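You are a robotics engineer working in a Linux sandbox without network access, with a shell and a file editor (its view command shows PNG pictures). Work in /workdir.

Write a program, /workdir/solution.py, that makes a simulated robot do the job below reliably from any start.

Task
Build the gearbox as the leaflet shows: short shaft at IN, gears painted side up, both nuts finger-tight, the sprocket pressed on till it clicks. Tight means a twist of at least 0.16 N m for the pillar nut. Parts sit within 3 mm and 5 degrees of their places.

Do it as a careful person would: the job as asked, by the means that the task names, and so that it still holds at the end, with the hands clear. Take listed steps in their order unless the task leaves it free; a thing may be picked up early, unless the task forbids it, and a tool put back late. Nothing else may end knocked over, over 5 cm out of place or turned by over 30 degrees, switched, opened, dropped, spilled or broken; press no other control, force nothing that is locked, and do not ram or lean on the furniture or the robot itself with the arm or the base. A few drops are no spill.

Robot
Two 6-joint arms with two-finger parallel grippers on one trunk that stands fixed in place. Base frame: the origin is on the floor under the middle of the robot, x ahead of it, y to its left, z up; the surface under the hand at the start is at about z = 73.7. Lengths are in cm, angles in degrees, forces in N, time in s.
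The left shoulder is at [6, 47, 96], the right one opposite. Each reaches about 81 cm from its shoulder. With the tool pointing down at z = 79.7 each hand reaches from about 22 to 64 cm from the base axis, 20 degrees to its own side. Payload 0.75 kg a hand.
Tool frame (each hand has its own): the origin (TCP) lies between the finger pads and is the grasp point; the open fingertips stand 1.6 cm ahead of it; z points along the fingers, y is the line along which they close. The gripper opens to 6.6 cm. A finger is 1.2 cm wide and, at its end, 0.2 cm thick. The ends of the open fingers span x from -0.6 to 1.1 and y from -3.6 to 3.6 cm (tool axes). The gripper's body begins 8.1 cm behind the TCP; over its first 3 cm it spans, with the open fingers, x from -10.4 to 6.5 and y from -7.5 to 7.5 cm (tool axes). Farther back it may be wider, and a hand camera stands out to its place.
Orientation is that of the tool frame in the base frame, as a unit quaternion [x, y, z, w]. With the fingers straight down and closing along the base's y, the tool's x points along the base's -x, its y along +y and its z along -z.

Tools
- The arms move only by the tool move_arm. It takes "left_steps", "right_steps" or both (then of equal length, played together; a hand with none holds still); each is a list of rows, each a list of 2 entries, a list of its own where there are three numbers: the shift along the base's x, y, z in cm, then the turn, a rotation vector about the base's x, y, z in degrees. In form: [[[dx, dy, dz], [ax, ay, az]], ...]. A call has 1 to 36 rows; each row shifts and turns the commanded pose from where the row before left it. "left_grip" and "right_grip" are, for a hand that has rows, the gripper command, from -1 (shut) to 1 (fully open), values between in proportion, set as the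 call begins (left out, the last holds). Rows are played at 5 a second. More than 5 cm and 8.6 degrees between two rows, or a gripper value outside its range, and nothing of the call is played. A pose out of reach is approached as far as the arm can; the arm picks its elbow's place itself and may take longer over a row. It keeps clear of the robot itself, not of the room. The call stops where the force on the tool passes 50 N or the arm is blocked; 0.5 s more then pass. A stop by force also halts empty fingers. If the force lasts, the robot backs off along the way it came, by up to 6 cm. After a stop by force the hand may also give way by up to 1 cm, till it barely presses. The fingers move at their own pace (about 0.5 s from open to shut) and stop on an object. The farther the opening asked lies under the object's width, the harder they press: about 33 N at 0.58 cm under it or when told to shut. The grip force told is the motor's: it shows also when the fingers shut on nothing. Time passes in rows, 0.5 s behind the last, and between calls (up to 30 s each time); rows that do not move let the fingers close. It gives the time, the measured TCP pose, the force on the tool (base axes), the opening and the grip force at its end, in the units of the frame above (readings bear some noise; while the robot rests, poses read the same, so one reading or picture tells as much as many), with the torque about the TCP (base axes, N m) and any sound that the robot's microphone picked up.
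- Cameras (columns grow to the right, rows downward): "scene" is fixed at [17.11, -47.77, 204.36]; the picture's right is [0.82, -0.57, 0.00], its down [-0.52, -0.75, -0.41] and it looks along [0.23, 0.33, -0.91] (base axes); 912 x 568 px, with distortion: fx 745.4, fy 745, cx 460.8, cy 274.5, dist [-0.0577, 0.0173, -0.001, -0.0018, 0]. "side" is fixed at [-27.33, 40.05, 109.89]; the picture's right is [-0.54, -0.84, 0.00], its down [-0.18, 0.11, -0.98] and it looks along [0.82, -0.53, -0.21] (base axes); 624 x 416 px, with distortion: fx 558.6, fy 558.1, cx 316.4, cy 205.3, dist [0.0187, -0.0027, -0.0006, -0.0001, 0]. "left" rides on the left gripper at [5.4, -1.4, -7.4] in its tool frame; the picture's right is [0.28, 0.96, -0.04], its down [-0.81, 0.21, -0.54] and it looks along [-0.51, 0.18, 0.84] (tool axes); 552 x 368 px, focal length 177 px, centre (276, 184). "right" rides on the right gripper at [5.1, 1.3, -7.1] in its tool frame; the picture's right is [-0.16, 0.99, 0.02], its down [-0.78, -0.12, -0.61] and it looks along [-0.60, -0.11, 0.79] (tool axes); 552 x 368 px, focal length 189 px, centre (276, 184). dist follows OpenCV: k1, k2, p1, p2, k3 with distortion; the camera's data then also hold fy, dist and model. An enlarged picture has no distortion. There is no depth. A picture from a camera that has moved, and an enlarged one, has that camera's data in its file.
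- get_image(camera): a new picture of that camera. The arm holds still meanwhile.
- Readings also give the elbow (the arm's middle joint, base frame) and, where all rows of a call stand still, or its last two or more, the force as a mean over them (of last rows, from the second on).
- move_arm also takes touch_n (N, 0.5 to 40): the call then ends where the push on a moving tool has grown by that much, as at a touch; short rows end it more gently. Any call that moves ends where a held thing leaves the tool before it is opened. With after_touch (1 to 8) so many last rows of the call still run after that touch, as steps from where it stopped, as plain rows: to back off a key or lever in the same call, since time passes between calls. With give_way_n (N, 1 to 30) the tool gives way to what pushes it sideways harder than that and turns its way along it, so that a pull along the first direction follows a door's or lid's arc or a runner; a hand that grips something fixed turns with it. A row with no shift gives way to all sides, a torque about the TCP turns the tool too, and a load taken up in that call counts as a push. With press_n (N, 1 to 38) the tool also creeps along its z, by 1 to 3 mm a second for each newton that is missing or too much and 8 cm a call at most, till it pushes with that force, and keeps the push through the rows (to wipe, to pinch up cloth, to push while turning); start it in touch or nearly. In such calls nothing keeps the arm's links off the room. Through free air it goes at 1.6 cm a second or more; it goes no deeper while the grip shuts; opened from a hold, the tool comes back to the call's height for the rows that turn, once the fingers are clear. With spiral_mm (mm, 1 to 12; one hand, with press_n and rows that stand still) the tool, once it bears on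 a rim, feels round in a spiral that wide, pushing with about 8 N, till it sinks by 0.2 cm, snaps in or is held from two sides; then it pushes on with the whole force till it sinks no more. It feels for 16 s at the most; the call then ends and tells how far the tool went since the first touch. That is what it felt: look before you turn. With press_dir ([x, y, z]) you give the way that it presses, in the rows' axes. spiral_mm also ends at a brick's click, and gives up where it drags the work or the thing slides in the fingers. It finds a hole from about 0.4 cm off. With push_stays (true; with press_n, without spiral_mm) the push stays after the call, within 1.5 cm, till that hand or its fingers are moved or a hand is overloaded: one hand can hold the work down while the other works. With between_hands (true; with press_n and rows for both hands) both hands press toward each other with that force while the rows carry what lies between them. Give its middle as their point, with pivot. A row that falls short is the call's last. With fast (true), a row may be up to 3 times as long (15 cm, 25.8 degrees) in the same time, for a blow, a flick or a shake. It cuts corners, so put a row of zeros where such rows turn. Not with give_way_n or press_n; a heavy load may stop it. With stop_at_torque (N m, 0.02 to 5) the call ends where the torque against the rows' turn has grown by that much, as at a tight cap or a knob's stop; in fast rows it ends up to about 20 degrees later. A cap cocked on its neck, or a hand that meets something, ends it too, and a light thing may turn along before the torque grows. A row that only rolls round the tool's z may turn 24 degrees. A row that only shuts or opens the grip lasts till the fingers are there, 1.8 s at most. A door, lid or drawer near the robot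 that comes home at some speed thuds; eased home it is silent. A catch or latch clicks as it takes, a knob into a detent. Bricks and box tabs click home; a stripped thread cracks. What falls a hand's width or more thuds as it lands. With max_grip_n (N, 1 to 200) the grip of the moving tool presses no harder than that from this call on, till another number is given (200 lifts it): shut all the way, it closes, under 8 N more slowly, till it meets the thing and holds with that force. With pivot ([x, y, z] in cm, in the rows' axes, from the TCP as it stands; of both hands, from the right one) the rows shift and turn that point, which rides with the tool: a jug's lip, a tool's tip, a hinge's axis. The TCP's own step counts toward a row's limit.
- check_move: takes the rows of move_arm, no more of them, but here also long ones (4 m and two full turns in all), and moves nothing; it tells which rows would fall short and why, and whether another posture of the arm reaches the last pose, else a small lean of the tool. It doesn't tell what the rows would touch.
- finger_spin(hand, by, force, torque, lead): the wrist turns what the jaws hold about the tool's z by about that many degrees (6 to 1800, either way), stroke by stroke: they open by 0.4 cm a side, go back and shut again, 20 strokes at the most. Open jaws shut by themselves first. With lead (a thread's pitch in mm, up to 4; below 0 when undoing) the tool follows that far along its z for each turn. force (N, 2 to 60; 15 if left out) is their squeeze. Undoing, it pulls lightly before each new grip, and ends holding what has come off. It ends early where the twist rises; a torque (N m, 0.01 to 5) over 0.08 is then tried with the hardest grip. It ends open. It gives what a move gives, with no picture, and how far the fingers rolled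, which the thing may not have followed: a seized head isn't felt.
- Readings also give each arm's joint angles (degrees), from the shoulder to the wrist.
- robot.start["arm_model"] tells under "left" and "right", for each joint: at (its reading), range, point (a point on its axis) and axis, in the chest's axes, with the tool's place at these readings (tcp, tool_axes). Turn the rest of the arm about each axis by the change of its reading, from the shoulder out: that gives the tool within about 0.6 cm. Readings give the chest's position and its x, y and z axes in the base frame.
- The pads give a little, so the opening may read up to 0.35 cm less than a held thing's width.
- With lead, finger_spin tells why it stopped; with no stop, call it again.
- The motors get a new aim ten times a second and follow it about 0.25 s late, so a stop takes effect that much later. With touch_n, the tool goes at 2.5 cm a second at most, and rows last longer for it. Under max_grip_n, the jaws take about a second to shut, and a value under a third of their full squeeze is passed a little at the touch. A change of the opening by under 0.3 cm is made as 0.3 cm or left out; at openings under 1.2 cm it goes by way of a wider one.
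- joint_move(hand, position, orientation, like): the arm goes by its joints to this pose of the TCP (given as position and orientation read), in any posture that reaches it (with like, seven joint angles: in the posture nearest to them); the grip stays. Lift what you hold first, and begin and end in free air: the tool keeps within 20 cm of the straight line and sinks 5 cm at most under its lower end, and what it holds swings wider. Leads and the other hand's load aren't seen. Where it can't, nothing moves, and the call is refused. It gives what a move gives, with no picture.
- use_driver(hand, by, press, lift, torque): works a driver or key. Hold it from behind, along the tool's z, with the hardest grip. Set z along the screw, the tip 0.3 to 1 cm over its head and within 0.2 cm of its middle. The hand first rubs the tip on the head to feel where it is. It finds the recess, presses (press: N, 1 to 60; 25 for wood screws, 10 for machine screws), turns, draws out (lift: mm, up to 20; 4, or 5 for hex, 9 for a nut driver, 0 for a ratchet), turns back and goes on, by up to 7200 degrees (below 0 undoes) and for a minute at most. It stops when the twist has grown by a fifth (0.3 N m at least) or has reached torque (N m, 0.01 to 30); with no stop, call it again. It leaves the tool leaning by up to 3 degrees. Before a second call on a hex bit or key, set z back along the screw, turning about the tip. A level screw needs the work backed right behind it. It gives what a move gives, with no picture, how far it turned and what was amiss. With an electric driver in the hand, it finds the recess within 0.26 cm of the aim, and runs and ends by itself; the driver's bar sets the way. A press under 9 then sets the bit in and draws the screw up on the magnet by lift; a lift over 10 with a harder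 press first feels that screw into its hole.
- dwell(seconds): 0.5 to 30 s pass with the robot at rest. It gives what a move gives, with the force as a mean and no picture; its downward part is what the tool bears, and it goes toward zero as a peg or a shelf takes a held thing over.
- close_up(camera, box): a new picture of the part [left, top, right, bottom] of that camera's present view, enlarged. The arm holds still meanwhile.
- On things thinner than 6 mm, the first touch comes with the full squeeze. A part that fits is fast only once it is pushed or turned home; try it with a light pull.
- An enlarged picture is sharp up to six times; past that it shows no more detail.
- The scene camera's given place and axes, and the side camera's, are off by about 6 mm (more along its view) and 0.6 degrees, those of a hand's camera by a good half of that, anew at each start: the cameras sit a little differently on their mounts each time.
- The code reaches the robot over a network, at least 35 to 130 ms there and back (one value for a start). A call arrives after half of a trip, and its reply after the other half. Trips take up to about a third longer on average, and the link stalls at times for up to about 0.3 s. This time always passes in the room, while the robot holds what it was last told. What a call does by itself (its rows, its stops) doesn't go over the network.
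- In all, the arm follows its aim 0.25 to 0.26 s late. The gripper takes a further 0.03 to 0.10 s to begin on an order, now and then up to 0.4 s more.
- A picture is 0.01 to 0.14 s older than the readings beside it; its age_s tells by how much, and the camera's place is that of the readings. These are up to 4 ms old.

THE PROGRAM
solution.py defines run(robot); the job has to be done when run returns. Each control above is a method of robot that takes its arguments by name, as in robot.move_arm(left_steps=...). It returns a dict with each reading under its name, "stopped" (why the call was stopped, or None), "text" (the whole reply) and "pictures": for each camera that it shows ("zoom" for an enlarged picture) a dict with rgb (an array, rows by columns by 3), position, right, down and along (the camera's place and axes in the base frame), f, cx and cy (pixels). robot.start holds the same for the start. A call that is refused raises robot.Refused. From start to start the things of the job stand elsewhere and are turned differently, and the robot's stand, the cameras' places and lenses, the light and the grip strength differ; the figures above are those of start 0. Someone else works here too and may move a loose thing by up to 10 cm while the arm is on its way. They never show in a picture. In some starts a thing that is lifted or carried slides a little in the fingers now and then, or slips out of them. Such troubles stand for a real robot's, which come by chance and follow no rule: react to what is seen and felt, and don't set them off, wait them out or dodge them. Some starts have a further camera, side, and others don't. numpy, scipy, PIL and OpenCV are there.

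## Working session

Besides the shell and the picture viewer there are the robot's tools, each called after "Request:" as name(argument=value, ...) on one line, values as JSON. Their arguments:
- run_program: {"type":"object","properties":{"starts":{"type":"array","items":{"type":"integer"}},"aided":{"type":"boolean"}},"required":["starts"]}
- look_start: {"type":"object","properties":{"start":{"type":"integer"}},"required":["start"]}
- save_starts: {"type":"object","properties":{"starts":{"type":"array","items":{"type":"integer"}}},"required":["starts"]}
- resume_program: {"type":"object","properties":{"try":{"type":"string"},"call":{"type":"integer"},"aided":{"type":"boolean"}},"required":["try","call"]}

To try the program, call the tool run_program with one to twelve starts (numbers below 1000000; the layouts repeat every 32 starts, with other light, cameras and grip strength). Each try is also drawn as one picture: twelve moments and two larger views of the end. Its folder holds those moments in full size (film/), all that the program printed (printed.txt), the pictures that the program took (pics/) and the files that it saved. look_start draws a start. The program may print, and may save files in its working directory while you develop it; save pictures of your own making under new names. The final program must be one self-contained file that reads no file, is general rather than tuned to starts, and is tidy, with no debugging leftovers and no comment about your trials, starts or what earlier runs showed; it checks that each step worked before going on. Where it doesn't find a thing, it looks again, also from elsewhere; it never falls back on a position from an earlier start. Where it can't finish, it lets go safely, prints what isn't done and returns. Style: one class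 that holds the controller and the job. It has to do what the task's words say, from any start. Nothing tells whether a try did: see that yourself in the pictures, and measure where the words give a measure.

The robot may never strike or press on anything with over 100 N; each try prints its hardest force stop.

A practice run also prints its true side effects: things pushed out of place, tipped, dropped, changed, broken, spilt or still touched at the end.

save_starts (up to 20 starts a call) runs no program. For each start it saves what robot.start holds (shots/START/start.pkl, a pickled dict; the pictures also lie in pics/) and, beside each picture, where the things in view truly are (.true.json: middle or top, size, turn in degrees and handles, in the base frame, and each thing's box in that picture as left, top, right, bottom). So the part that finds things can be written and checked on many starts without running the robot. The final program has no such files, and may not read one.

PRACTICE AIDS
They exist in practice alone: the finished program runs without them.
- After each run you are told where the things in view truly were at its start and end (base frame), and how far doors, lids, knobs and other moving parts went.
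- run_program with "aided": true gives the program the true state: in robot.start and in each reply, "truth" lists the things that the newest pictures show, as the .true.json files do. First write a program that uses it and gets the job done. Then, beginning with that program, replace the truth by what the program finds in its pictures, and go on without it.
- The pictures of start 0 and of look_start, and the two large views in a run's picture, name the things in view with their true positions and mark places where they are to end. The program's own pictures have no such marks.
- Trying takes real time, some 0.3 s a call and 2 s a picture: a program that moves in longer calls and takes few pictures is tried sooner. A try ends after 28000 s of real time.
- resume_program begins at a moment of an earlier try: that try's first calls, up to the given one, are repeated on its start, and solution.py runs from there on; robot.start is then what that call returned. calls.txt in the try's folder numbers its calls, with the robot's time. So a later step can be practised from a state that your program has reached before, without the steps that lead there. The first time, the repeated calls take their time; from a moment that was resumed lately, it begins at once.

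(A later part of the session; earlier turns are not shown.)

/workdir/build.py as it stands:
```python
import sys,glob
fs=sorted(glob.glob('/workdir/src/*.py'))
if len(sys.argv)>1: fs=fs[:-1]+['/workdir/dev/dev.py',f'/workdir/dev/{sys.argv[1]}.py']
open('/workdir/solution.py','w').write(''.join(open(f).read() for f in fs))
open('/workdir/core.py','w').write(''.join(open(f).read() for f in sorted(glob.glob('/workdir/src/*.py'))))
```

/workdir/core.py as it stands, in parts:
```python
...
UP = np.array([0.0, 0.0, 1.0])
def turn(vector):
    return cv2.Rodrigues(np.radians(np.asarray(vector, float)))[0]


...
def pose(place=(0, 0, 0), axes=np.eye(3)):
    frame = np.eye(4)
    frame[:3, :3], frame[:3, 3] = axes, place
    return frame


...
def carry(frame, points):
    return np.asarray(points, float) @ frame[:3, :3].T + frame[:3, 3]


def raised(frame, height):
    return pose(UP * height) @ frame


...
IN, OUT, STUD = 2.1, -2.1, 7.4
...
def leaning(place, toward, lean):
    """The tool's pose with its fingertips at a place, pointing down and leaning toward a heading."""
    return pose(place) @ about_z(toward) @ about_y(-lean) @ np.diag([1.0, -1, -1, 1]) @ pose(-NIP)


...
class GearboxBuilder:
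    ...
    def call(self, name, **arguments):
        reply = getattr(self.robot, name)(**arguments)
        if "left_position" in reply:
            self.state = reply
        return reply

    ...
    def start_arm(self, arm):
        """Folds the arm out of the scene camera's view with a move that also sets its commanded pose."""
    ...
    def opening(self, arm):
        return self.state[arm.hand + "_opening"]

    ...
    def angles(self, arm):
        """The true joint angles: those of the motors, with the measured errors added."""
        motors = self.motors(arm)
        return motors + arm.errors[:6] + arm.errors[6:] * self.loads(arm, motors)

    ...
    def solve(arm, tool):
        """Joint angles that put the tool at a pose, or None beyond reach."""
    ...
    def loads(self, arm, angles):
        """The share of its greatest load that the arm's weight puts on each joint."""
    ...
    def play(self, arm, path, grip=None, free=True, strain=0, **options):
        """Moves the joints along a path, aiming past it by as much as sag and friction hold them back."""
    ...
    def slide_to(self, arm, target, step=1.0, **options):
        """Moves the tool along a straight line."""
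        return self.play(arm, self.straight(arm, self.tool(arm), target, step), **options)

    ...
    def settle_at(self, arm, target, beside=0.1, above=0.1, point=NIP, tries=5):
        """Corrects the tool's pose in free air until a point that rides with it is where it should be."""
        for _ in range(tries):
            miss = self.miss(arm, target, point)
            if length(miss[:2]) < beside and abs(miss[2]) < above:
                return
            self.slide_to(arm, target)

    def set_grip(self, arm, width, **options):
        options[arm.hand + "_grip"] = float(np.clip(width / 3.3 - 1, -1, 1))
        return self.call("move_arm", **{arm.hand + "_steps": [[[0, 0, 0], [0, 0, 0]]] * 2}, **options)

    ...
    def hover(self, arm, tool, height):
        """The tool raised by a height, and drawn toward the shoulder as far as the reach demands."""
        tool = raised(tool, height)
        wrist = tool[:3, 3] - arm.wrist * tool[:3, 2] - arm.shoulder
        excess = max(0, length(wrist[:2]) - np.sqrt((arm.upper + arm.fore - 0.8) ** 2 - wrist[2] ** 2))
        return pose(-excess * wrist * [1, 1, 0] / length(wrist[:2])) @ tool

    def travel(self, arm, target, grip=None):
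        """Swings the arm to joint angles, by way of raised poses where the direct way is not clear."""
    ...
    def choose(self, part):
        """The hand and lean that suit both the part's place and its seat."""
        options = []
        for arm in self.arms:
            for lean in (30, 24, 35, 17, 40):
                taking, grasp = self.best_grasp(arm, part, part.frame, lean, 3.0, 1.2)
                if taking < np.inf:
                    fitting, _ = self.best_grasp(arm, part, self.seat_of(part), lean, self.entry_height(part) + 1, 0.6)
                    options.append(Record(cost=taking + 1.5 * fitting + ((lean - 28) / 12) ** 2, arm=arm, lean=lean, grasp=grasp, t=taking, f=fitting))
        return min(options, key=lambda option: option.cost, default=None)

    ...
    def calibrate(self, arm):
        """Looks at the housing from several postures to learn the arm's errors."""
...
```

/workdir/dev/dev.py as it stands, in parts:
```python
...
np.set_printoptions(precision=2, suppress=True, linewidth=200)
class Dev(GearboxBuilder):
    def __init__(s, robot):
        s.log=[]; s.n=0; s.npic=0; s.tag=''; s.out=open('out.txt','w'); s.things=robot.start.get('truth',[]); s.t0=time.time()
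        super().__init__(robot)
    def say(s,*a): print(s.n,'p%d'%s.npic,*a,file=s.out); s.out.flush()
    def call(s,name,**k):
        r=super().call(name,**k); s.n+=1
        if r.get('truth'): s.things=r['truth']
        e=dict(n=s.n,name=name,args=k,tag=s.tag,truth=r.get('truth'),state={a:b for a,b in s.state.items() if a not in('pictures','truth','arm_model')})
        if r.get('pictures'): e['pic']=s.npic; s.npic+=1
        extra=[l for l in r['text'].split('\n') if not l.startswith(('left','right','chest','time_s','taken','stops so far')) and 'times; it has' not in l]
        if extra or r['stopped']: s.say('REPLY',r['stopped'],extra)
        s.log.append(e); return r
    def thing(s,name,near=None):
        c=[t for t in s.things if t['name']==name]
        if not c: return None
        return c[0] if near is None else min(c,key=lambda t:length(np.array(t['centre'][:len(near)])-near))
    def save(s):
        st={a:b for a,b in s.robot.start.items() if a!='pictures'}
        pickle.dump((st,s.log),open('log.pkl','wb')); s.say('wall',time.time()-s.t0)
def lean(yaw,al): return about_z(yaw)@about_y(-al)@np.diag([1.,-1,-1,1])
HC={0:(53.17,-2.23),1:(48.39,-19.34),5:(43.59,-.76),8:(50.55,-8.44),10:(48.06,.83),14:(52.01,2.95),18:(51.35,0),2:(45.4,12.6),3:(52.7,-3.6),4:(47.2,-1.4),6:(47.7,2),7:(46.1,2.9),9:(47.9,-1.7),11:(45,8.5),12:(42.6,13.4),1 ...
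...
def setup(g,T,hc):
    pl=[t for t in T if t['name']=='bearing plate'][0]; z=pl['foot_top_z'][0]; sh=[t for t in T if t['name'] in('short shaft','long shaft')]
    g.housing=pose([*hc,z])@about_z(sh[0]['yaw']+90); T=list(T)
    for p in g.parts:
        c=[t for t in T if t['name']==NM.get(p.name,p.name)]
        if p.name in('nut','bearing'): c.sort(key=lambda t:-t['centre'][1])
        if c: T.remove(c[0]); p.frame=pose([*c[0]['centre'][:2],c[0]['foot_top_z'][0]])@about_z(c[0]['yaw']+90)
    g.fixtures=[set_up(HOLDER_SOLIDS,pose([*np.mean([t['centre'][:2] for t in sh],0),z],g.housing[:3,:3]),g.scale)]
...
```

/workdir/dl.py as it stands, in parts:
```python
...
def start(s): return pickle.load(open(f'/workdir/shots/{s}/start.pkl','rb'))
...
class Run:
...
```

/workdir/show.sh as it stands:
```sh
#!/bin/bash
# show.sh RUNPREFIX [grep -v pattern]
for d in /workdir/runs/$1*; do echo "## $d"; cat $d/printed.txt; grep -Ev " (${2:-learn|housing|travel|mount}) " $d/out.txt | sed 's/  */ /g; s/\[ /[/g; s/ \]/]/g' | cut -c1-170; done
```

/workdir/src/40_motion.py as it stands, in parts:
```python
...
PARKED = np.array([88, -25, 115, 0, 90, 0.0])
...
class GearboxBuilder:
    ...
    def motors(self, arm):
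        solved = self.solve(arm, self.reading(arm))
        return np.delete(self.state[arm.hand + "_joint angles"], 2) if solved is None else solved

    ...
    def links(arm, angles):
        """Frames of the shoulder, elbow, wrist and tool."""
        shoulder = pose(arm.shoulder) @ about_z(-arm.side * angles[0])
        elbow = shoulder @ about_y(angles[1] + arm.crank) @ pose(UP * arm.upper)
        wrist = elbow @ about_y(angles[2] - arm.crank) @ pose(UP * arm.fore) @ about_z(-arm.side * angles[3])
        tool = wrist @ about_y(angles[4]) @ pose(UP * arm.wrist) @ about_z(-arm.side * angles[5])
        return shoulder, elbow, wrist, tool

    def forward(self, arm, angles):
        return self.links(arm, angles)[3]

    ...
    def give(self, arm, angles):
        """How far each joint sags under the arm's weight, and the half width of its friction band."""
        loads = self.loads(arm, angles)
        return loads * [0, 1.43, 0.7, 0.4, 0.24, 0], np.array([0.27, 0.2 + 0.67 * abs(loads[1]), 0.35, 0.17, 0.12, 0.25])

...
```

```bash
cd /workdir && ./show.sh 011 'learn|housing|travel|mount|over'
```

```text
## /workdir/runs/011_start0
24 p14 [-0.11 -0.33 0.44 0.14 -1.16 1.32 0. -0.01 0.01 -0.12 -0.07 0.]
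48 p28 [-1.2 -0.49 0.18 3.55 -0.45 -1.05 0. 0.08 -0.09 -0.08 -0.26 0.]
48 p28 ===== short shaft left 30
52 p30 spot short shaft 0.73 0.86 113 [57.36 19.62 74.28] [0.26 -0.18 0.]
55 p32 spot short shaft 0.71 0.82 113 [57.39 19.65 74.28] [0.02 0.03 0.]
58 p32 at grasp [-0.08 -0.01 -0.08] [0.02 -0.01 0.15 -0.1 -0.28 0.19]
59 p32 gripped 1.02 1.1304409734345833
62 p34 hold 0.89 66 [0.03 -0.03 0.01] [0.13 -0.25 -0.] sd [0.13 0.23] mid [57.21 19.74 81.02] tilt [-0.08 -0.27]
68 p36 hold 0.90 60 [-0.04 -0.01 -0.05] [-0.05 0.28 0.] sd [0.22 0.49] mid [52.89 -0.41 82.13] tilt [0.09 0.3]
71 p38 hold 0.87 62 [-0. 0. -0.01] [0.02 0.01 -0.] sd [0.32 0.62] mid [52.95 -0.3 81.26] tilt [-0.22 0.09]
71 p38 lined [0.07 0. 0.45] [-0.09 -0.21 0.09]
72 p39 TRUE lined {'centre': [52.7, -0.1, 81.3], 'yaw': -31.0, 'tilt': 0, 'foot_top_z': [77.3, 85.3]}
73 p39 entered [0.01 -0.03 0.15] [1.0, -1.4, 1.6]
74 p39 down [-0.03 0.04 -0.04] [-5.2, 7.8, 2.0]
75 p40 TRUE lowered {'centre': [52.6, -0.1, 78.7], 'yaw': -31.0, 'tilt': 1, 'foot_top_z': [74.7, 82.7]}
79 p41 TRUE left {'centre': [52.6, -0.1, 78.7], 'yaw': -31.0, 'tilt': 0, 'foot_top_z': [74.7, 82.7]}
79 p41 ===== long shaft left 35
83 p43 spot long shaft 0.72 0.95 113 [58.04 14.31 74.28] [0.24 -0.29 -0.]
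86 p45 spot long shaft 0.83 0.95 113 [58.03 14.34 74.28] [-0.01 0.03 0.]
89 p45 at grasp [-0.07 -0.12 0.05] [-0.01 0.09 -0.25 -0. 0.04 -0.02]
90 p45 gripped 1.02 1.1304238819282317
93 p47 hold 0.92 60 [0.04 -0.15 -0.02] [-0.92 -0.28 0.] sd [0.29 0.25] mid [57.86 14.39 81.47] tilt [-0.13 0.61]
98 p49 hold 0.90 52 [0.04 -0. -0.] [-0.01 -0.21 -0.] sd [0.49 0.37] mid [53.29 -4.25 82.9] tilt [-0.26 0.15]
101 p51 hold 0.89 53 [-0.02 -0.01 -0.01] [-0.03 0.13 -0.] sd [0.42 0.33] mid [53.41 -4.26 81.87] tilt [-0.05 0.19]
101 p51 lined [0.03 -0.01 0.29] [-0.17 -0.02 0.01]
102 p52 TRUE lined {'centre': [53.1, -4.0, 81.7], 'yaw': -74.0, 'tilt': 0, 'foot_top_z': [77.0, 86.5]}
103 p52 entered [0.06 -0.04 0.16] [0.7, -2.1, 2.2]
104 p52 down [0.06 -0.05 0.23] [2.4, -1.0, 1.6]
105 p53 TRUE lowered {'centre': [53.2, -4.0, 79.7], 'yaw': -74.0, 'tilt': 0, 'foot_top_z': [74.9, 84.4]}
109 p54 TRUE left {'centre': [53.1, -4.0, 79.4], 'yaw': -74.0, 'tilt': 0, 'foot_top_z': [74.7, 84.2]}
109 p54 ===== small red gear left 30
113 p56 spot small red gear 0.97 1.00 108 [55.23 10.2 73.86] [0.23 -0.2 -0.]
116 p58 spot small red gear 0.96 0.71 108 [55.24 10.23 73.86] [0.01 0.03 -0.]
122 p58 at grasp [0.08 -0.09 0.23] [0.04 -0.59 -0.12 -0.44 0. 0.42]
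123 p58 gripped 2.69 2.9047493842926646
126 p60 hold 0.92 192 [-0.02 0.08 -0.11] [-0.14 0.35 0.] sd [1. 1.09] mid [54.95 10.57 76.37] tilt [1.15 -1.38]
132 p62 hold 0.91 192 [0. -0. -0.01] [-0.28 -0.21 0.] sd [1.16 1.26] mid [52.96 -0.42 84.85] tilt [-0.1 0.]
135 p64 hold 0.89 192 [0. 0. -0.] [-0.02 -0.12 -0.] sd [1.16 1.27] mid [52.86 -0.39 83.7] tilt [0.21 0.06]
135 p64 lined [-0.04 -0.04 0.37] [-0.07 0.21 -0.21]
136 p65 TRUE lined {'centre': [52.6, -0.1, 83.7], 'yaw': 90.0, 'tilt': 0, 'foot_top_z': [83.1, 84.4]}
137 p65 entered [0.06 0.04 -0.15] [3.4, -2.3, 1.9]
138 p65 down [0.02 0.06 -0.] [-3.9, 2.9, 1.7]
139 p66 TRUE lowered {'centre': [52.6, 0.0, 77.7], 'yaw': 91.0, 'tilt': 0, 'foot_top_z': [77.1, 78.4]}
143 p67 TRUE left {'centre': [52.6, 0.0, 77.7], 'yaw': 91.0, 'tilt': 0, 'foot_top_z': [77.0, 78.4]}
143 p67 ===== large red gear right 30
148 p69 spot large red gear 0.97 1.00 108 [38.22 -11.41 73.86] [0.12 -0.11 -0.]
151 p71 spot large red gear 0.94 0.79 108 [38.3 -11.4 73.86] [0.08 0.01 -0.]
154 p71 at grasp [-0.06 -0.02 -0.04] [0.16 0.05 0.22 -0.13 -0.29 0.12]
155 p71 gripped 4.82 5.018385169801374
158 p73 hold 0.93 199 [0.03 -0. -0.16] [0.03 0.15 -0.] sd [0.69 0.65] mid [38.19 -11.6 77.12] tilt [0.43 0.59]
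164 p75 hold 0.98 198 [0. -0. -0.01] [-0.06 -0.15 0.] sd [0.79 0.73] mid [53.47 -4.15 86.29] tilt [-0.37 -0.29]
167 p77 hold 0.97 198 [0. -0. -0.] [-0.03 -0.01 -0.] sd [0.8 0.73] mid [53.53 -4.24 85.16] tilt [-0.24 0.05]
167 p77 lined [0.09 -0.03 0.38] [-0.08 -0.25 0.01]
168 p78 TRUE lined {'centre': [53.2, -4.2, 85.2], 'yaw': 29.0, 'tilt': 0, 'foot_top_z': [84.5, 85.9]}
169 p78 entered [0.1 -0.05 -0.04] [-0.9, -0.7, 1.5]
170 p78 down [0.01 0.06 0.05] [-0.8, 0.1, 2.2]
171 p79 TRUE lowered {'centre': [53.2, -4.1, 77.8], 'yaw': 29.0, 'tilt': 0, 'foot_top_z': [77.1, 78.5]}
175 p80 TRUE left {'centre': [53.2, -4.0, 77.7], 'yaw': 29.0, 'tilt': 0, 'foot_top_z': [77.0, 78.4]}
175 p80 ===== large yellow gear left 30
181 p82 spot large yellow gear 0.97 1.00 108 [45.8 11.99 73.86] [0.3 -0.21 -0.]
184 p84 spot large yellow gear 0.96 0.74 108 [45.83 11.98 73.86] [0.03 -0.01 -0.]
185 p84 at grasp [0. -0.01 -0.] [0.02 -0.18 0.02 -0.24 -0.02 0.29]
186 p84 gripped 4.58 4.754402755513329
189 p86 hold 0.94 199 [0. -0. -0.11] [-0.02 0.28 0.] sd [0.71 0.66] mid [45.69 12.02 77.1] tilt [0.39 -0.46]
194 p88 hold 0.90 198 [-0. -0. -0.01] [-0.16 0.11 -0.] sd [0.85 0.79] mid [53. -0.41 84.66] tilt [-0.09 -0.16]
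197 p90 hold 0.90 198 [0. -0. -0.] [-0.03 0.02 -0.] sd [0.85 0.8] mid [52.97 -0.37 83.69] tilt [-0.15 0.16]
197 p90 lined [0.03 -0.07 0.44] [-0.15 -0.14 0.05]
198 p91 TRUE lined {'centre': [52.7, -0.1, 83.8], 'yaw': 170.0, 'tilt': 1, 'foot_top_z': [83.1, 84.4]}
199 p91 entered [-0.07 0.05 0.12] [-0.1, -0.6, 1.4]
200 p91 down [0.11 -0.04 0.08] [2.1, -1.0, 0.1]
201 p92 TRUE lowered {'centre': [52.7, -0.1, 79.1], 'yaw': 170.0, 'tilt': 1, 'foot_top_z': [78.4, 79.8]}
205 p93 TRUE left {'centre': [52.7, -0.1, 79.0], 'yaw': 170.0, 'tilt': 0, 'foot_top_z': [78.4, 79.7]}
205 p93 ===== small yellow gear right 30
211 p95 spot small yellow gear 0.97 1.00 108 [45.45 -14.07 73.86] [0.25 -0.17 -0.]
214 p97 spot small yellow gear 0.95 0.48 108 [45.49 -14.07 73.86] [0.04 0.01 -0.]
216 p97 at grasp [0.06 0.04 -0.05] [0.06 0.16 -0.38 0.33 0.17 -0.27]
217 p97 gripped 2.98 3.1693812411233617
220 p99 hold 0.94 195 [0.03 -0.07 -0.21] [-0.14 0.69 0.] sd [0.94 0.96] mid [45.58 -13.86 77.31] tilt [0.42 0.4]
226 p101 hold 0.94 195 [-0. 0. -0.01] [-0.12 0.18 -0.] sd [1.16 1.16] mid [53.62 -4.04 86.24] tilt [-0.5 0.06]
229 p103 hold 0.91 195 [-0. -0. 0.] [0. 0.07 -0.] sd [1.17 1.18] mid [53.52 -4.21 84.92] tilt [-0.3 0.19]
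229 p103 lined [0.07 0.01 0.19] [-0.21 -0.29 -0.27]
230 p104 TRUE lined {'centre': [53.2, -4.1, 85.0], 'yaw': 65.0, 'tilt': 0, 'foot_top_z': [84.4, 85.7]}
231 p104 entered [0. 0.03 0.24] [1.7, 1.9, 3.0]
232 p104 down [0.02 0.02 0.2] [2.5, 2.0, 2.1]
233 p105 TRUE lowered {'centre': [53.2, -4.0, 79.3], 'yaw': 65.0, 'tilt': 0, 'foot_top_z': [78.6, 79.9]}
237 p106 TRUE left {'centre': [53.2, -4.0, 79.0], 'yaw': 65.0, 'tilt': 0, 'foot_top_z': [78.4, 79.7]}
237 p106 ===== small blue gear right 35
240 p108 spot small blue gear 0.97 1.00 108 [62.48 -22.68 73.86] [0.28 -0.18 -0.]
243 p110 spot small blue gear 0.95 0.43 108 [62.45 -22.65 73.86] [-0.03 0.03 -0.]
244 p110 at grasp [0. -0.02 0.02] [0.07 0.22 -0.43 -0.47 0.2 0.78]
245 p110 gripped 3.12 3.300692515269146
248 p112 hold 0.95 198 [0.13 0.04 -0.23] [-0.46 -0.15 -0.] sd [0.88 0.86] mid [62.48 -22.51 77.07] tilt [-0.45 0.23]
253 p114 hold 0.92 197 [0. -0. 0.] [0.03 -0.04 0.] sd [1.07 1.02] mid [53.07 -0.22 84.7] tilt [-0.29 -0.13]
256 p116 hold 0.91 197 [-0. -0. 0.] [0.01 -0.01 0.] sd [1.07 1.03] mid [52.97 -0.21 83.61] tilt [-0.24 -0.35]
256 p116 lined [-0. 0.05 0.38] [0.32 -0.18 0.11]
257 p117 TRUE lined {'centre': [52.6, -0.1, 83.6], 'yaw': -22.0, 'tilt': 1, 'foot_top_z': [82.9, 84.3]}
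258 p117 entered [-0.04 0.04 -0.18] [-3.4, -2.1, 1.7]
259 p117 down [0.05 0.11 0.06] [1.5, 1.3, 2.0]
260 p118 TRUE lowered {'centre': [52.7, 0.0, 80.5], 'yaw': -22.0, 'tilt': 1, 'foot_top_z': [79.8, 81.2]}
264 p119 TRUE left {'centre': [52.6, -0.1, 80.4], 'yaw': -22.0, 'tilt': 0, 'foot_top_z': [79.7, 81.0]}
264 p119 ===== large blue gear right 30
267 p121 spot large blue gear 0.96 0.90 108 [45.07 -24.63 73.86] [0.37 -0.13 -0.]
270 p123 spot large blue gear 0.95 0.43 108 [44.97 -24.62 73.86] [-0.1 0.01 -0.]
272 p123 at grasp [-0.14 0.02 -0.06] [0.29 0.09 0.03 0.16 -0.06 0.11]
273 p123 gripped 4.48 4.621250150230589
276 p125 hold 0.97 201 [-0.01 -0.02 -0.25] [0.08 -0.28 -0.] sd [0.69 0.72] mid [45.03 -24.72 77.16] tilt [-0.31 0.08]
281 p127 hold 1.00 200 [-0. 0. -0.01] [0.05 0.2 0.] sd [0.81 0.84] mid [53.79 -4.21 86.12] tilt [-0.29 -0.04]
284 p129 hold 1.00 200 [0. -0. 0.] [-0.01 -0.01 -0.] sd [0.81 0.83] mid [53.6 -4.21 85.05] tilt [-0.29 -0.04]
286 p129 lined [-0. -0.08 0.15] [-0.18 0.17 -0.33]
287 p130 TRUE lined {'centre': [53.2, -4.2, 85.0], 'yaw': -123.0, 'tilt': 0, 'foot_top_z': [84.3, 85.7]}
288 p130 entered [-0.03 0.04 0.16] [0.8, 1.6, 2.2]
289 p130 down [0.04 0.07 0.14] [1.0, 1.6, 2.1]
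290 p131 TRUE lowered {'centre': [53.2, -4.0, 80.5], 'yaw': -122.0, 'tilt': 0, 'foot_top_z': [79.9, 81.2]}
294 p132 TRUE left {'centre': [53.2, -4.0, 80.4], 'yaw': -122.0, 'tilt': 0, 'foot_top_z': [79.7, 81.0]}
294 p132 ===== bearing left 30
300 p134 spot bearing 0.96 0.99 132 [51.68 17.02 73.86] [0.28 -0.18 -0.]
303 p136 spot bearing 0.95 0.98 132 [51.68 17.03 73.86] [0. 0.01 -0.]
309 p136 at grasp [-0.05 -0.05 0.03] [0.2 -0.17 -0.15 0.02 0.26 -0.07]
310 p136 gripped 2.53 2.6403224551646454
313 p138 hold 0.89 218 [-0.03 0. -0.08] [0.23 0.45 0.] sd [1.3 1.13] mid [51.66 16.98 77.33] tilt [-0.34 0.28]
318 p140 hold 0.90 217 [-0. -0. -0.01] [-0.14 0.13 -0.] sd [1.55 1.34] mid [53.18 -0.2 84.43] tilt [-0.45 -0.17]
321 p142 hold 0.90 217 [-0. 0.01 -0.] [0.29 0.06 0.] sd [1.55 1.34] mid [53.04 -0.28 83.65] tilt [-0.25 0.33]
321 p142 lined [0.08 0. 0.48] [-0.33 -0.24 -0.24]
322 p143 TRUE lined {'centre': [52.7, -0.1, 83.7], 'yaw': 69.0, 'tilt': 0, 'foot_top_z': [83.1, 84.3]}
323 p143 entered [0.15 -0.03 0.5] [-5.7, 7.1, 5.0]
324 p143 down [0.19 -0.11 0.87] [-1.5, 3.4, 7.1]
325 p144 TRUE lowered {'centre': [52.8, -0.2, 82.5], 'yaw': 69.0, 'tilt': 0, 'foot_top_z': [81.8, 83.1]}
329 p145 TRUE left {'centre': [52.6, -0.1, 82.5], 'yaw': 69.0, 'tilt': 2, 'foot_top_z': [81.8, 83.1]}
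329 p145 ===== bearing right 30
335 p147 spot bearing 0.96 1.00 132 [54.05 -30.42 73.86] [0.25 -0.12 -0.]
338 p149 spot bearing 0.90 0.44 132 [54.02 -30.38 73.86] [-0.03 0.04 -0.]
340 p149 at grasp [0.07 -0.04 0.09] [0.17 0.22 -0.36 -0.28 0. 0.4]
341 p149 gripped 2.51 2.64029963374743
344 p151 hold 0.85 219 [0.06 -0.04 -0.17] [0.07 -0.13 -0.] sd [1.5 1.42] mid [53.56 -30.39 77.02] tilt [1.14 0.07]
350 p153 hold 0.86 218 [0.01 0. -0.02] [0.19 -0.21 -0.] sd [1.58 1.61] mid [53.57 -4.03 85.93] tilt [0.09 -0.77]
353 p155 hold 0.82 217 [0.01 -0. 0.] [-0.26 -0.41 -0.] sd [1.64 1.51] mid [53.63 -4.25 85.17] tilt [-0.59 -0.41]
355 p155 lined [0.05 -0.07 0.14] [-0.3 -0.2 -0.1]
356 p156 TRUE lined {'centre': [53.2, -4.1, 85.0], 'yaw': -31.0, 'tilt': 1, 'foot_top_z': [84.3, 85.6]}
357 p156 entered [0.21 0.22 0.63] [1.1, 2.2, 4.2]
358 p157 TRUE lowered {'centre': [53.3, -3.9, 84.4], 'yaw': -31.0, 'tilt': 1, 'foot_top_z': [83.8, 85.1]}
358 p157 wall 561.5728552341461
```

```bash
cd /workdir
python3 - <<'EOF'
s=open('dev/dev.py').read()
s=s.replace("        r=super().call(name,**k); s.n+=1\n","        if s.log: s.log[-1]['snap']=s.snapshot()\n        c=time.process_time(); t=time.time(); r=super().call(name,**k); s.n+=1\n")
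s=s.replace("e=dict(n=s.n,","e=dict(n=s.n,cpu=c,wall=time.time()-t,")
s=s.replace("    def thing(s,","""    def snapshot(s):
        return pickle.dumps(dict(arms=[{k:(s.parts.index(v) if k=='held' and v else Record(focal=v.focal,centre=v.centre) if k=='lens' else v) for k,v in vars(a).items() if k!='held'}|{'held':[i for i,p in enumerate(s.parts) if p is a.held]} for a in s.arms],parts=[(p.frame,p.stage,p.seat) for p in s.parts],rest={k:getattr(s,k) for k in KEEP if hasattr(s,k)}))
    def mark(s,name): s.marks[name]=(s.n,s.snapshot()); s.say('MARK',name)
    def restore(s):
        import base64; d=pickle.loads(base64.b64decode(SNAP)); vars(s).update(d['rest']); s.n=SNAPN
        for a,b in zip(s.arms,d['arms']):
            vars(a).update(b); a.held=s.parts[a.held[0]] if a.held else None
            if hasattr(a,'lens'): a.lens.usable=np.ones((368,552),np.uint8)
        for p,b in zip(s.parts,d['parts']): p.frame,p.stage,p.seat[:2]=b[0],b[1],b[2][:2]
    def thing(s,""")
s=s.replace("        if s.log: s.log[-1]['snap']=s.snapshot()\n","")
s=s.replace("(s.parts.index(v) if k=='held' and v else Record(","(Record(")
s=s.replace("s.log=[];","s.log=[]; s.marks={};").replace("        pickle.dump((st,s.log)","        pickle.dump(s.marks,open('marks.pkl','wb')); pickle.dump((st,s.log)").replace("s.say('wall',time.time()-s.t0)","s.say('wall',time.time()-s.t0,'cpu',time.process_time(),{n:round(sum(e['wall'] for e in s.log if e['name']==n)) for n in {e['name'] for e in s.log}})")
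s=s.replace("class Dev(","KEEP=('housing','scale','doubt','fixtures','holder','scene_shift','clutter','busy')\nclass Dev(")
open('dev/dev.py','w').write(s)
open('build.py','w').write('''import sys,glob,pickle,base64
fs=sorted(glob.glob('/workdir/src/*.py')); extra=''
if len(sys.argv)>1: fs=fs[:-1]+['/workdir/dev/dev.py',f'/workdir/dev/{sys.argv[1]}.py']
if len(sys.argv)>2:
    d=glob.glob('/workdir/runs/'+sys.argv[2]+('' if 'start' in sys.argv[2] else '*'))[0]; n,b=pickle.load(open(d+'/marks.pkl','rb'))[sys.argv[3]]
    extra='SNAPN=%d\\nSNAP=%r\\n'%(n,base64.b64encode(b)); print('resume',d,'call',n)
open('/workdir/solution.py','w').write(''.join(open(f).read() for f in fs)+extra)
open('/workdir/core.py','w').write(''.join(open(f).read() for f in sorted(glob.glob('/workdir/src/*.py'))))
''')
EOF
cat > dev/stiff.py <<'EOF'
def run(robot):
    x=Dev(robot); setup(x,robot.start['truth'],HC[5])
    try:
        for a in x.arms: x.start_arm(a)
        a=x.arms[0]; x.calibrate(a); x.mark('cal')
        G=leaning(carry(x.housing,np.array([0,STUD,6.9])*x.scale),-85,30)
        x.travel(a,x.solve(a,x.hover(a,G,8)),grip=3.5); x.slide_to(a,G); x.settle_at(a,G); x.set_grip(a,0); q=x.angles(a); x.say(q,x.opening(a))
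        for j,amp in enumerate((1.2,2.2,2,2,2,3)):
            for k in (.5,1,.5,0,-.5,-1,-.5,0):
                x.tag=('strain',j,k*amp); x.play(a,[q],free=False,strain=np.eye(6)[j]*k*amp); r=x.call('dwell',seconds=.6)
                x.say(j,k*amp,x.angles(a)-q,r.get('left_mean force',r['left_contact_force']),r['left_wrist_torque'])
        x.set_grip(a,4); x.slide_to(a,raised(G,5))
    except Exception: traceback.print_exc()
    x.save()
EOF
python3 build.py stiff
```

```text
(no output)
```

Request:
run_program(starts=[5], aided=true)

```text
start 5: the program ran to its end; ended at 153 s after 126 calls; force stops 0; side effects: none; picture: runs/012_start5/film.png
truly, at the start (base frame, cm): short shaft middle [50.8, 14.5, 78.5], turned -90.0 degrees; long shaft middle [50.8, 20.1, 79.3], turned -90.0 degrees; small red gear middle [43.9, -16.8, 74.6], turned -157.0 degrees; large red gear middle [32.3, -20.0, 74.6], turned 18.0 degrees; large yellow gear middle [38.9, 13.3, 74.6], turned 30.0 degrees; small yellow gear middle [45.9, 12.8, 74.6], turned -86.0 degrees; small blue gear middle [42.8, 21.5, 74.6], turned -72.0 degrees; large blue gear middle [24.8, -21.2, 74.6], turned -69.0 degrees; ball bearing middle [39.4, -26.7, 74.6], turned -25.0 degrees; ball bearing middle [52.3, -8.7, 74.6], turned 3.0 degrees; bearing plate middle [28.7, 1.7, 74.5], turned 81.0 degrees; pillar nut middle [38.9, 19.6, 74.6], turned 46.0 degrees; pillar nut middle [31.3, 15.4, 74.6], turned 60.0 degrees; chain sprocket middle [33.3, -11.6, 74.7], turned 173.0 degrees; tappet bucket middle [36.5, -35.0, 75.2], turned -49.0 degrees; gearbox leaflet middle [67.9, 2.9, 86.2], turned -92.0 degrees
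truly, at the end (base frame, cm): short shaft middle [50.8, 14.5, 78.5], turned -90.0 degrees; long shaft middle [50.8, 20.1, 79.3], turned -90.0 degrees; small red gear middle [43.9, -16.8, 74.6], turned -157.0 degrees; large red gear middle [32.3, -20.0, 74.6], turned 18.0 degrees; large yellow gear middle [38.9, 13.3, 74.6], turned 30.0 degrees; small yellow gear middle [45.9, 12.8, 74.6], turned -86.0 degrees; small blue gear middle [42.8, 21.5, 74.6], turned -72.0 degrees; large blue gear middle [24.8, -21.2, 74.6], turned -69.0 degrees; ball bearing middle [39.4, -26.7, 74.6], turned -25.0 degrees; ball bearing middle [52.3, -8.7, 74.6], turned 3.0 degrees; bearing plate middle [28.7, 1.7, 74.5], turned 81.0 degrees; pillar nut middle [38.9, 19.6, 74.6], turned 46.0 degrees; pillar nut middle [31.3, 15.4, 74.6], turned 60.0 degrees; chain sprocket middle [33.3, -11.6, 74.7], turned 173.0 degrees; gearbox leaflet middle [67.9, 2.9, 86.2], turned -92.0 degrees; oil pipe middle [28.9, -40.8, 77.2], turned -90.0 degrees
```

```bash
cd /workdir && ./show.sh 012
```

```text
## /workdir/runs/012_start5
24 p14 MARK cal
28 p14 [38.91 36.19 89.21 35.21 38.03 109.02] 2.16
30 p14 0 0.6 [0.02 0.01 -0.02 -0.07 -0.01 0.15] [1.77, 1.59, 3.02] [-0.18, 0.37, -0.34]
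32 p14 0 1.2 [0.03 0.02 -0.04 -0.08 -0.01 0.17] [3.19, 1.6, 1.65] [0.01, 0.28, -0.03]
34 p14 0 0.6 [0.02 0.04 -0.13 -0.22 0.14 0.32] [2.02, 0.77, 0.85] [-0.15, 0.09, -0.08]
36 p14 0 0.0 [0.02 -0.01 -0.02 -0.08 0. 0.17] [6.5, -5.13, -1.05] [0.3, 0.06, 0.11]
38 p14 0 -0.6 [-0.06 -0.01 0.09 0.34 -0.07 -0.35] [3.81, -5.32, -0.56] [0.34, 0.07, 0.11]
40 p14 0 -1.2 [-0.12 0.03 0.01 0.39 0.14 -0.39] [-5.85, -0.08, -3.47] [-0.12, -0.52, 0.23]
42 p14 0 -0.6 [-0.1 0.06 -0.11 0.22 0.3 -0.17] [-0.5, -2.32, -3.9] [0.09, 0.05, -0.02]
44 p14 0 0.0 [-0.09 0.07 -0.13 0.21 0.3 -0.15] [8.47, -5.69, -3.12] [0.14, 0.46, -0.36]
46 p14 1 1.1 [-0.03 0.03 -0.02 0.14 0.02 0.04] [2.92, -0.34, 3.16] [-0.12, 0.41, -0.4]
48 p14 1 2.2 [-0.05 0.04 0.07 0.38 -0.13 -0.3] [-5.74, 5.9, 11.36] [0.09, -0.3, 0.3]
50 p14 1 1.1 [-0.03 0.06 -0.12 -0.02 0.21 0.13] [-4.39, 4.03, 0.14] [-0.32, -0.09, 0.02]
52 p14 1 0.0 [-0.03 0.04 -0.12 -0.03 0.22 0.14] [5.21, -4.15, -3.84] [0.01, -0.07, 0.17]
54 p14 1 -1.1 [-0.05 0.03 -0.13 0. 0.25 0.04] [9.94, -8.79, -11.26] [-0.06, -0.01, 0.28]
56 p14 1 -2.2 [0.06 -0.15 0.17 -0.12 -0.21 0.18] [15.79, -13.16, -17.46] [-0.07, 0.56, -0.04]
58 p14 1 -1.1 [0.07 -0.13 0.2 -0.09 -0.25 0.13] [0.58, -2.57, -7.41] [0.16, 0.33, -0.08]
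60 p14 1 0.0 [-0.06 -0. 0.1 0.35 -0.08 -0.36] [-6.43, 4.28, 3.13] [0.13, -0.38, 0.33]
62 p14 2 1.0 [-0.05 -0. 0.11 0.37 -0.13 -0.29] [4.12, -2.75, 2.76] [-0.02, -0.07, -0.05]
64 p14 2 2 [0.06 -0.16 0.41 0.27 -0.61 -0.19] [13.04, -10.24, 2.13] [0.09, 0.45, -0.52]
66 p14 2 1.0 [0.07 -0.1 0.22 -0.06 -0.36 0.33] [1.8, -3.12, 2.05] [0.1, 0.18, -0.2]
68 p14 2 0 [-0.04 -0. 0.04 0.17 0.01 -0.] [-6.8, 3.56, 1.75] [0.04, -0.56, 0.54]
70 p14 2 -1.0 [-0.03 0.04 -0.12 -0.03 0.22 0.14] [-11.02, 8.4, -1.14] [-0.13, -0.12, 0.55]
72 p14 2 -2 [-0.1 0.17 -0.43 -0.12 0.72 -0.02] [-12.33, 9.42, -5.33] [-0.03, -0.29, 0.62]
74 p14 2 -1.0 [-0.09 0.18 -0.45 -0.13 0.73 -0.] [4.3, -1.81, -4.51] [0.2, 0.53, -0.11]
76 p14 2 0 [-0.1 0.07 -0.1 0.36 0.22 -0.48] [9.84, -6.14, -2.87] [0.2, 0.52, -0.3]
78 p14 3 1.0 [-0.1 0.05 -0.05 0.38 0.21 -0.5] [6.2, -3.56, -4.64] [0.04, -0.07, -0.27]
80 p14 3 2 [-0.17 0.05 0.05 0.89 0.1 -0.74] [6.59, -1.55, -3.93] [0.11, -0.24, -0.37]
82 p14 3 1.0 [-0.18 0.04 0.07 0.9 0.1 -0.76] [4.58, -1.5, -4.18] [0.13, -0.21, -0.13]
84 p14 3 0 [-0.07 -0.02 0.11 0.49 -0.06 -0.3] [1.52, -0.02, -3.61] [-0.17, 0.41, -0.32]
86 p14 3 -1.0 [0.08 0.01 -0.19 -0.56 0.23 0.67] [-4.09, 1.77, -5.33] [-0.26, 0.26, 0.33]
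88 p14 3 -2 [0.12 -0.01 -0.17 -0.74 0.16 0.83] [4.08, -6.3, -3.02] [-0.04, 0.7, 0.3]
90 p14 3 -1.0 [0.12 -0.01 -0.17 -0.74 0.16 0.83] [4.51, -5.99, -2.08] [0.13, 0.58, 0.2]
92 p14 3 0 [0.07 0.05 -0.24 -0.59 0.27 0.6] [0.15, -2.48, -2.25] [0.16, -0.38, 0.43]
94 p14 4 1.0 [0.01 0.07 -0.25 -0.35 0.35 0.31] [7.6, -7.29, -3.26] [0.33, -0.08, 0.09]
96 p14 4 2 [-0.09 0.04 -0.16 0.07 0.44 -0.01] [7.97, -10.58, -11.69] [0.1, -0.59, 0.46]
98 p14 4 1.0 [-0.08 0.04 -0.16 0.07 0.43 0.01] [9.39, -10.13, -11.55] [0.12, 0.18, -0.03]
100 p14 4 0 [-0.04 0.03 -0.1 0.02 0.23 0.02] [7.54, -5.69, -5.26] [-0.06, 0.49, -0.08]
102 p14 4 -1.0 [-0.04 0.05 -0.14 0. 0.24 0.05] [2.89, -1.96, -2.29] [-0.01, 0.25, 0.03]
104 p14 4 -2 [0.12 -0.15 0.31 0.02 -0.63 0.08] [2.75, 0.06, 2.36] [0.16, 1.1, -0.37]
106 p14 4 -1.0 [0. -0. 0.07 0.14 -0.15 -0.16] [-11.54, 8.83, 4.02] [-0.24, -0.32, 0.42]
108 p14 4 0 [-0.04 0.02 -0.01 0.18 0.07 -0.17] [-4.95, 1.8, -0.15] [0.18, -0.4, 0.38]
110 p14 5 1.5 [0.06 0.01 -0.13 -0.41 0.17 0.85] [-3.18, 2.46, -3.84] [-0.17, -0.46, -0.41]
112 p14 5 3 [0.04 -0.01 0.01 -0.09 -0.07 0.93] [1.48, -0.47, 0.16] [0.01, -0.6, -0.48]
114 p14 5 1.5 [0.04 -0.02 0.03 -0.09 -0.08 0.93] [-0.13, -0.44, 0.7] [0.07, -0.45, 0.17]
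116 p14 5 0 [-0.01 0.03 -0.07 -0.04 0.14 0.9] [-2.74, 0.05, -0.8] [0.02, -0.28, 0.47]
118 p14 5 -1.5 [0.04 -0.01 -0.03 -0.19 0.02 0.53] [0.64, -2.89, -2.45] [0.01, 0.26, 0.68]
120 p14 5 -3 [-0.18 0.03 0.16 0.98 -0.05 -1.72] [2.37, -3.56, -0.96] [-0.1, 0.69, 0.64]
122 p14 5 -1.5 [-0.13 0.03 0.05 0.6 0.07 -1.42] [-3.0, 2.35, -3.58] [-0.23, 0.03, 0.16]
124 p14 5 0 [0.01 0.04 -0.13 -0.17 0.17 -0.4] [-2.06, 3.03, -3.13] [-0.03, 0.1, -0.29]
126 p14 wall 124.1494300365448 cpu 5.058585893 {'joint_move': 2, 'close_up': 2, 'dwell': 44, 'move_arm': 68, 'get_image': 3}
```

```bash
cd /workdir && cat > t16.py <<'EOF'
from cal import *
r=Run('012'); r.start['pictures']=start(5)['pictures']; g=GearboxBuilder(Record(start=r.start)); a=g.arms[0]; h='left'; C=g.forward(a,PARKED); A=[]
for e in r.log:
    for d,w in e['args'].get(h+'_steps',[]): C=pose(C[:3,3]+d,turn(w)@C[:3,:3])
    if e['name']!='dwell': continue
    g.state=e['state']; q=g.motors(a); qc=g.solve(a,C); sh,el,wr,to=g.links(a,q); P=to[:3,3]
    ax=np.array([-a.side*UP,sh[:3,1],sh[:3,1],-a.side*wr[:3,2],wr[:3,1],-a.side*to[:3,2]]); pt=np.array([sh[:3,3],sh[:3,3],el[:3,3],wr[:3,3],wr[:3,3],P])
    tau=np.cross(ax,P-pt)@e['state'][h+'_mean force']/100+ax@e['state'][h+'_wrist_torque']
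    A.append((-tau,qc-q+g.give(a,q)[0]))
A=np.array(A)
for j in range(6):
    c=np.polyfit(A[:,1,j],A[:,0,j],1); print(j,'Nm/deg %.2f off %.2f'%tuple(c),'Nm/rad %.0f'%np.degrees(c[0]),'res %.2f'%(A[:,0,j]-np.polyval(c,A[:,1,j])).std())
EOF
python3 t16.py; ls -l --time-style=full-iso runs/008_*/log.pkl runs/008_*/pics/000_left.png | awk '{print $7,$9}'
```

```text
0 Nm/deg 1.77 off -0.12 Nm/rad 101 res 0.53
1 Nm/deg 2.32 off -0.50 Nm/rad 133 res 1.47
2 Nm/deg 4.21 off -0.94 Nm/rad 241 res 0.90
3 Nm/deg 0.39 off -0.11 Nm/rad 22 res 0.33
4 Nm/deg 0.83 off 0.35 Nm/rad 48 res 0.99
5 Nm/deg 0.36 off 0.03 Nm/rad 20 res 0.15
18:43:33.382310066 runs/008_start1/log.pkl
00:00:00.000000000 runs/008_start1/pics/000_left.png
18:43:35.872709698 runs/008_start10/log.pkl
00:00:00.000000000 runs/008_start10/pics/000_left.png
18:43:30.730725662 runs/008_start14/log.pkl
00:00:00.000000000 runs/008_start14/pics/000_left.png
18:43:36.554067926 runs/008_start18/log.pkl
00:00:00.000000000 runs/008_start18/pics/000_left.png
18:43:24.434072855 runs/008_start5/log.pkl
00:00:00.000000000 runs/008_start5/pics/000_left.png
18:43:26.820610279 runs/008_start8/log.pkl
00:00:00.000000000 runs/008_start8/pics/000_left.png
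```

```bash
cd /workdir && cat >> t16.py <<'EOF'
W=np.array([e['state'][h+'_mean force']+e['state'][h+'_wrist_torque'] for e in r.log if e['name']=='dwell']); X=np.c_[A[:,1],np.ones(len(A))]
M=np.linalg.lstsq(X,W,rcond=None)[0]; print(M.T,(W-X@M).std(0),W.std(0))
J=np.c_[np.cross(ax,P-pt)/100,ax]; print(-np.linalg.inv(J)); print(-J@M.T[:,:6]); print(-J[:,:3]@M.T[:3,:6])
EOF
python3 t16.py | tail -24
```

```text
[[ 1.85 -4.87  8.51 -0.74  2.39  0.13 -1.06]
 [ 2.69  4.59 -6.36  1.7  -3.11  0.69 -0.03]
 [ 1.49  6.61  2.27  0.14 -3.23  0.64 -1.79]
 [-0.14 -0.02  0.09  0.12  0.01  0.02 -0.  ]
 [ 0.32 -0.14  0.24 -0.4  -0.23 -0.22 -0.07]
 [-0.22  0.02 -0.29 -0.05  0.08 -0.29  0.09]] [1.84 1.25 1.66 0.13 0.26 0.19] [6.11 4.97 4.67 0.15 0.39 0.33]
[[ 1.34 -2.12  4.06  1.16 -2.21 -0.49]
 [ 1.66  1.71 -3.27 -1.78  0.43  3.41]
 [ 0.    1.93  0.4   1.89 -1.86 -2.35]
 [-0.28 -0.09  0.6   2.13 -0.5  -2.06]
 [ 0.23 -0.33  0.7  -0.05 -1.24 -0.42]
 [-0.16  0.19 -0.37  0.21  0.71 -1.1 ]]
[[ 1.54 -0.17  0.68  0.31 -0.15  0.02]
 [ 0.62  2.82  2.43  0.09 -1.07  0.46]
 [ 0.24 -0.05  4.14 -0.28  0.45  0.25]
 [ 0.1  -0.01 -0.43  0.44  0.02  0.33]
 [-0.02 -0.72  1.58  0.09  0.68  0.06]
 [ 0.01  0.05  0.13  0.25  0.05  0.36]]
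[[ 1.76 -0.19  0.97  0.35 -0.23  0.31]
 [ 0.78  2.7   2.67 -0.15 -1.24  0.31]
 [ 0.4  -0.17  4.38 -0.52  0.27  0.09]
 [ 0.23 -0.06 -0.53  0.14 -0.06  0.03]
 [ 0.33 -0.85  1.94 -0.19  0.45  0.03]
 [ 0.    0.    0.    0.    0.    0.  ]]
```

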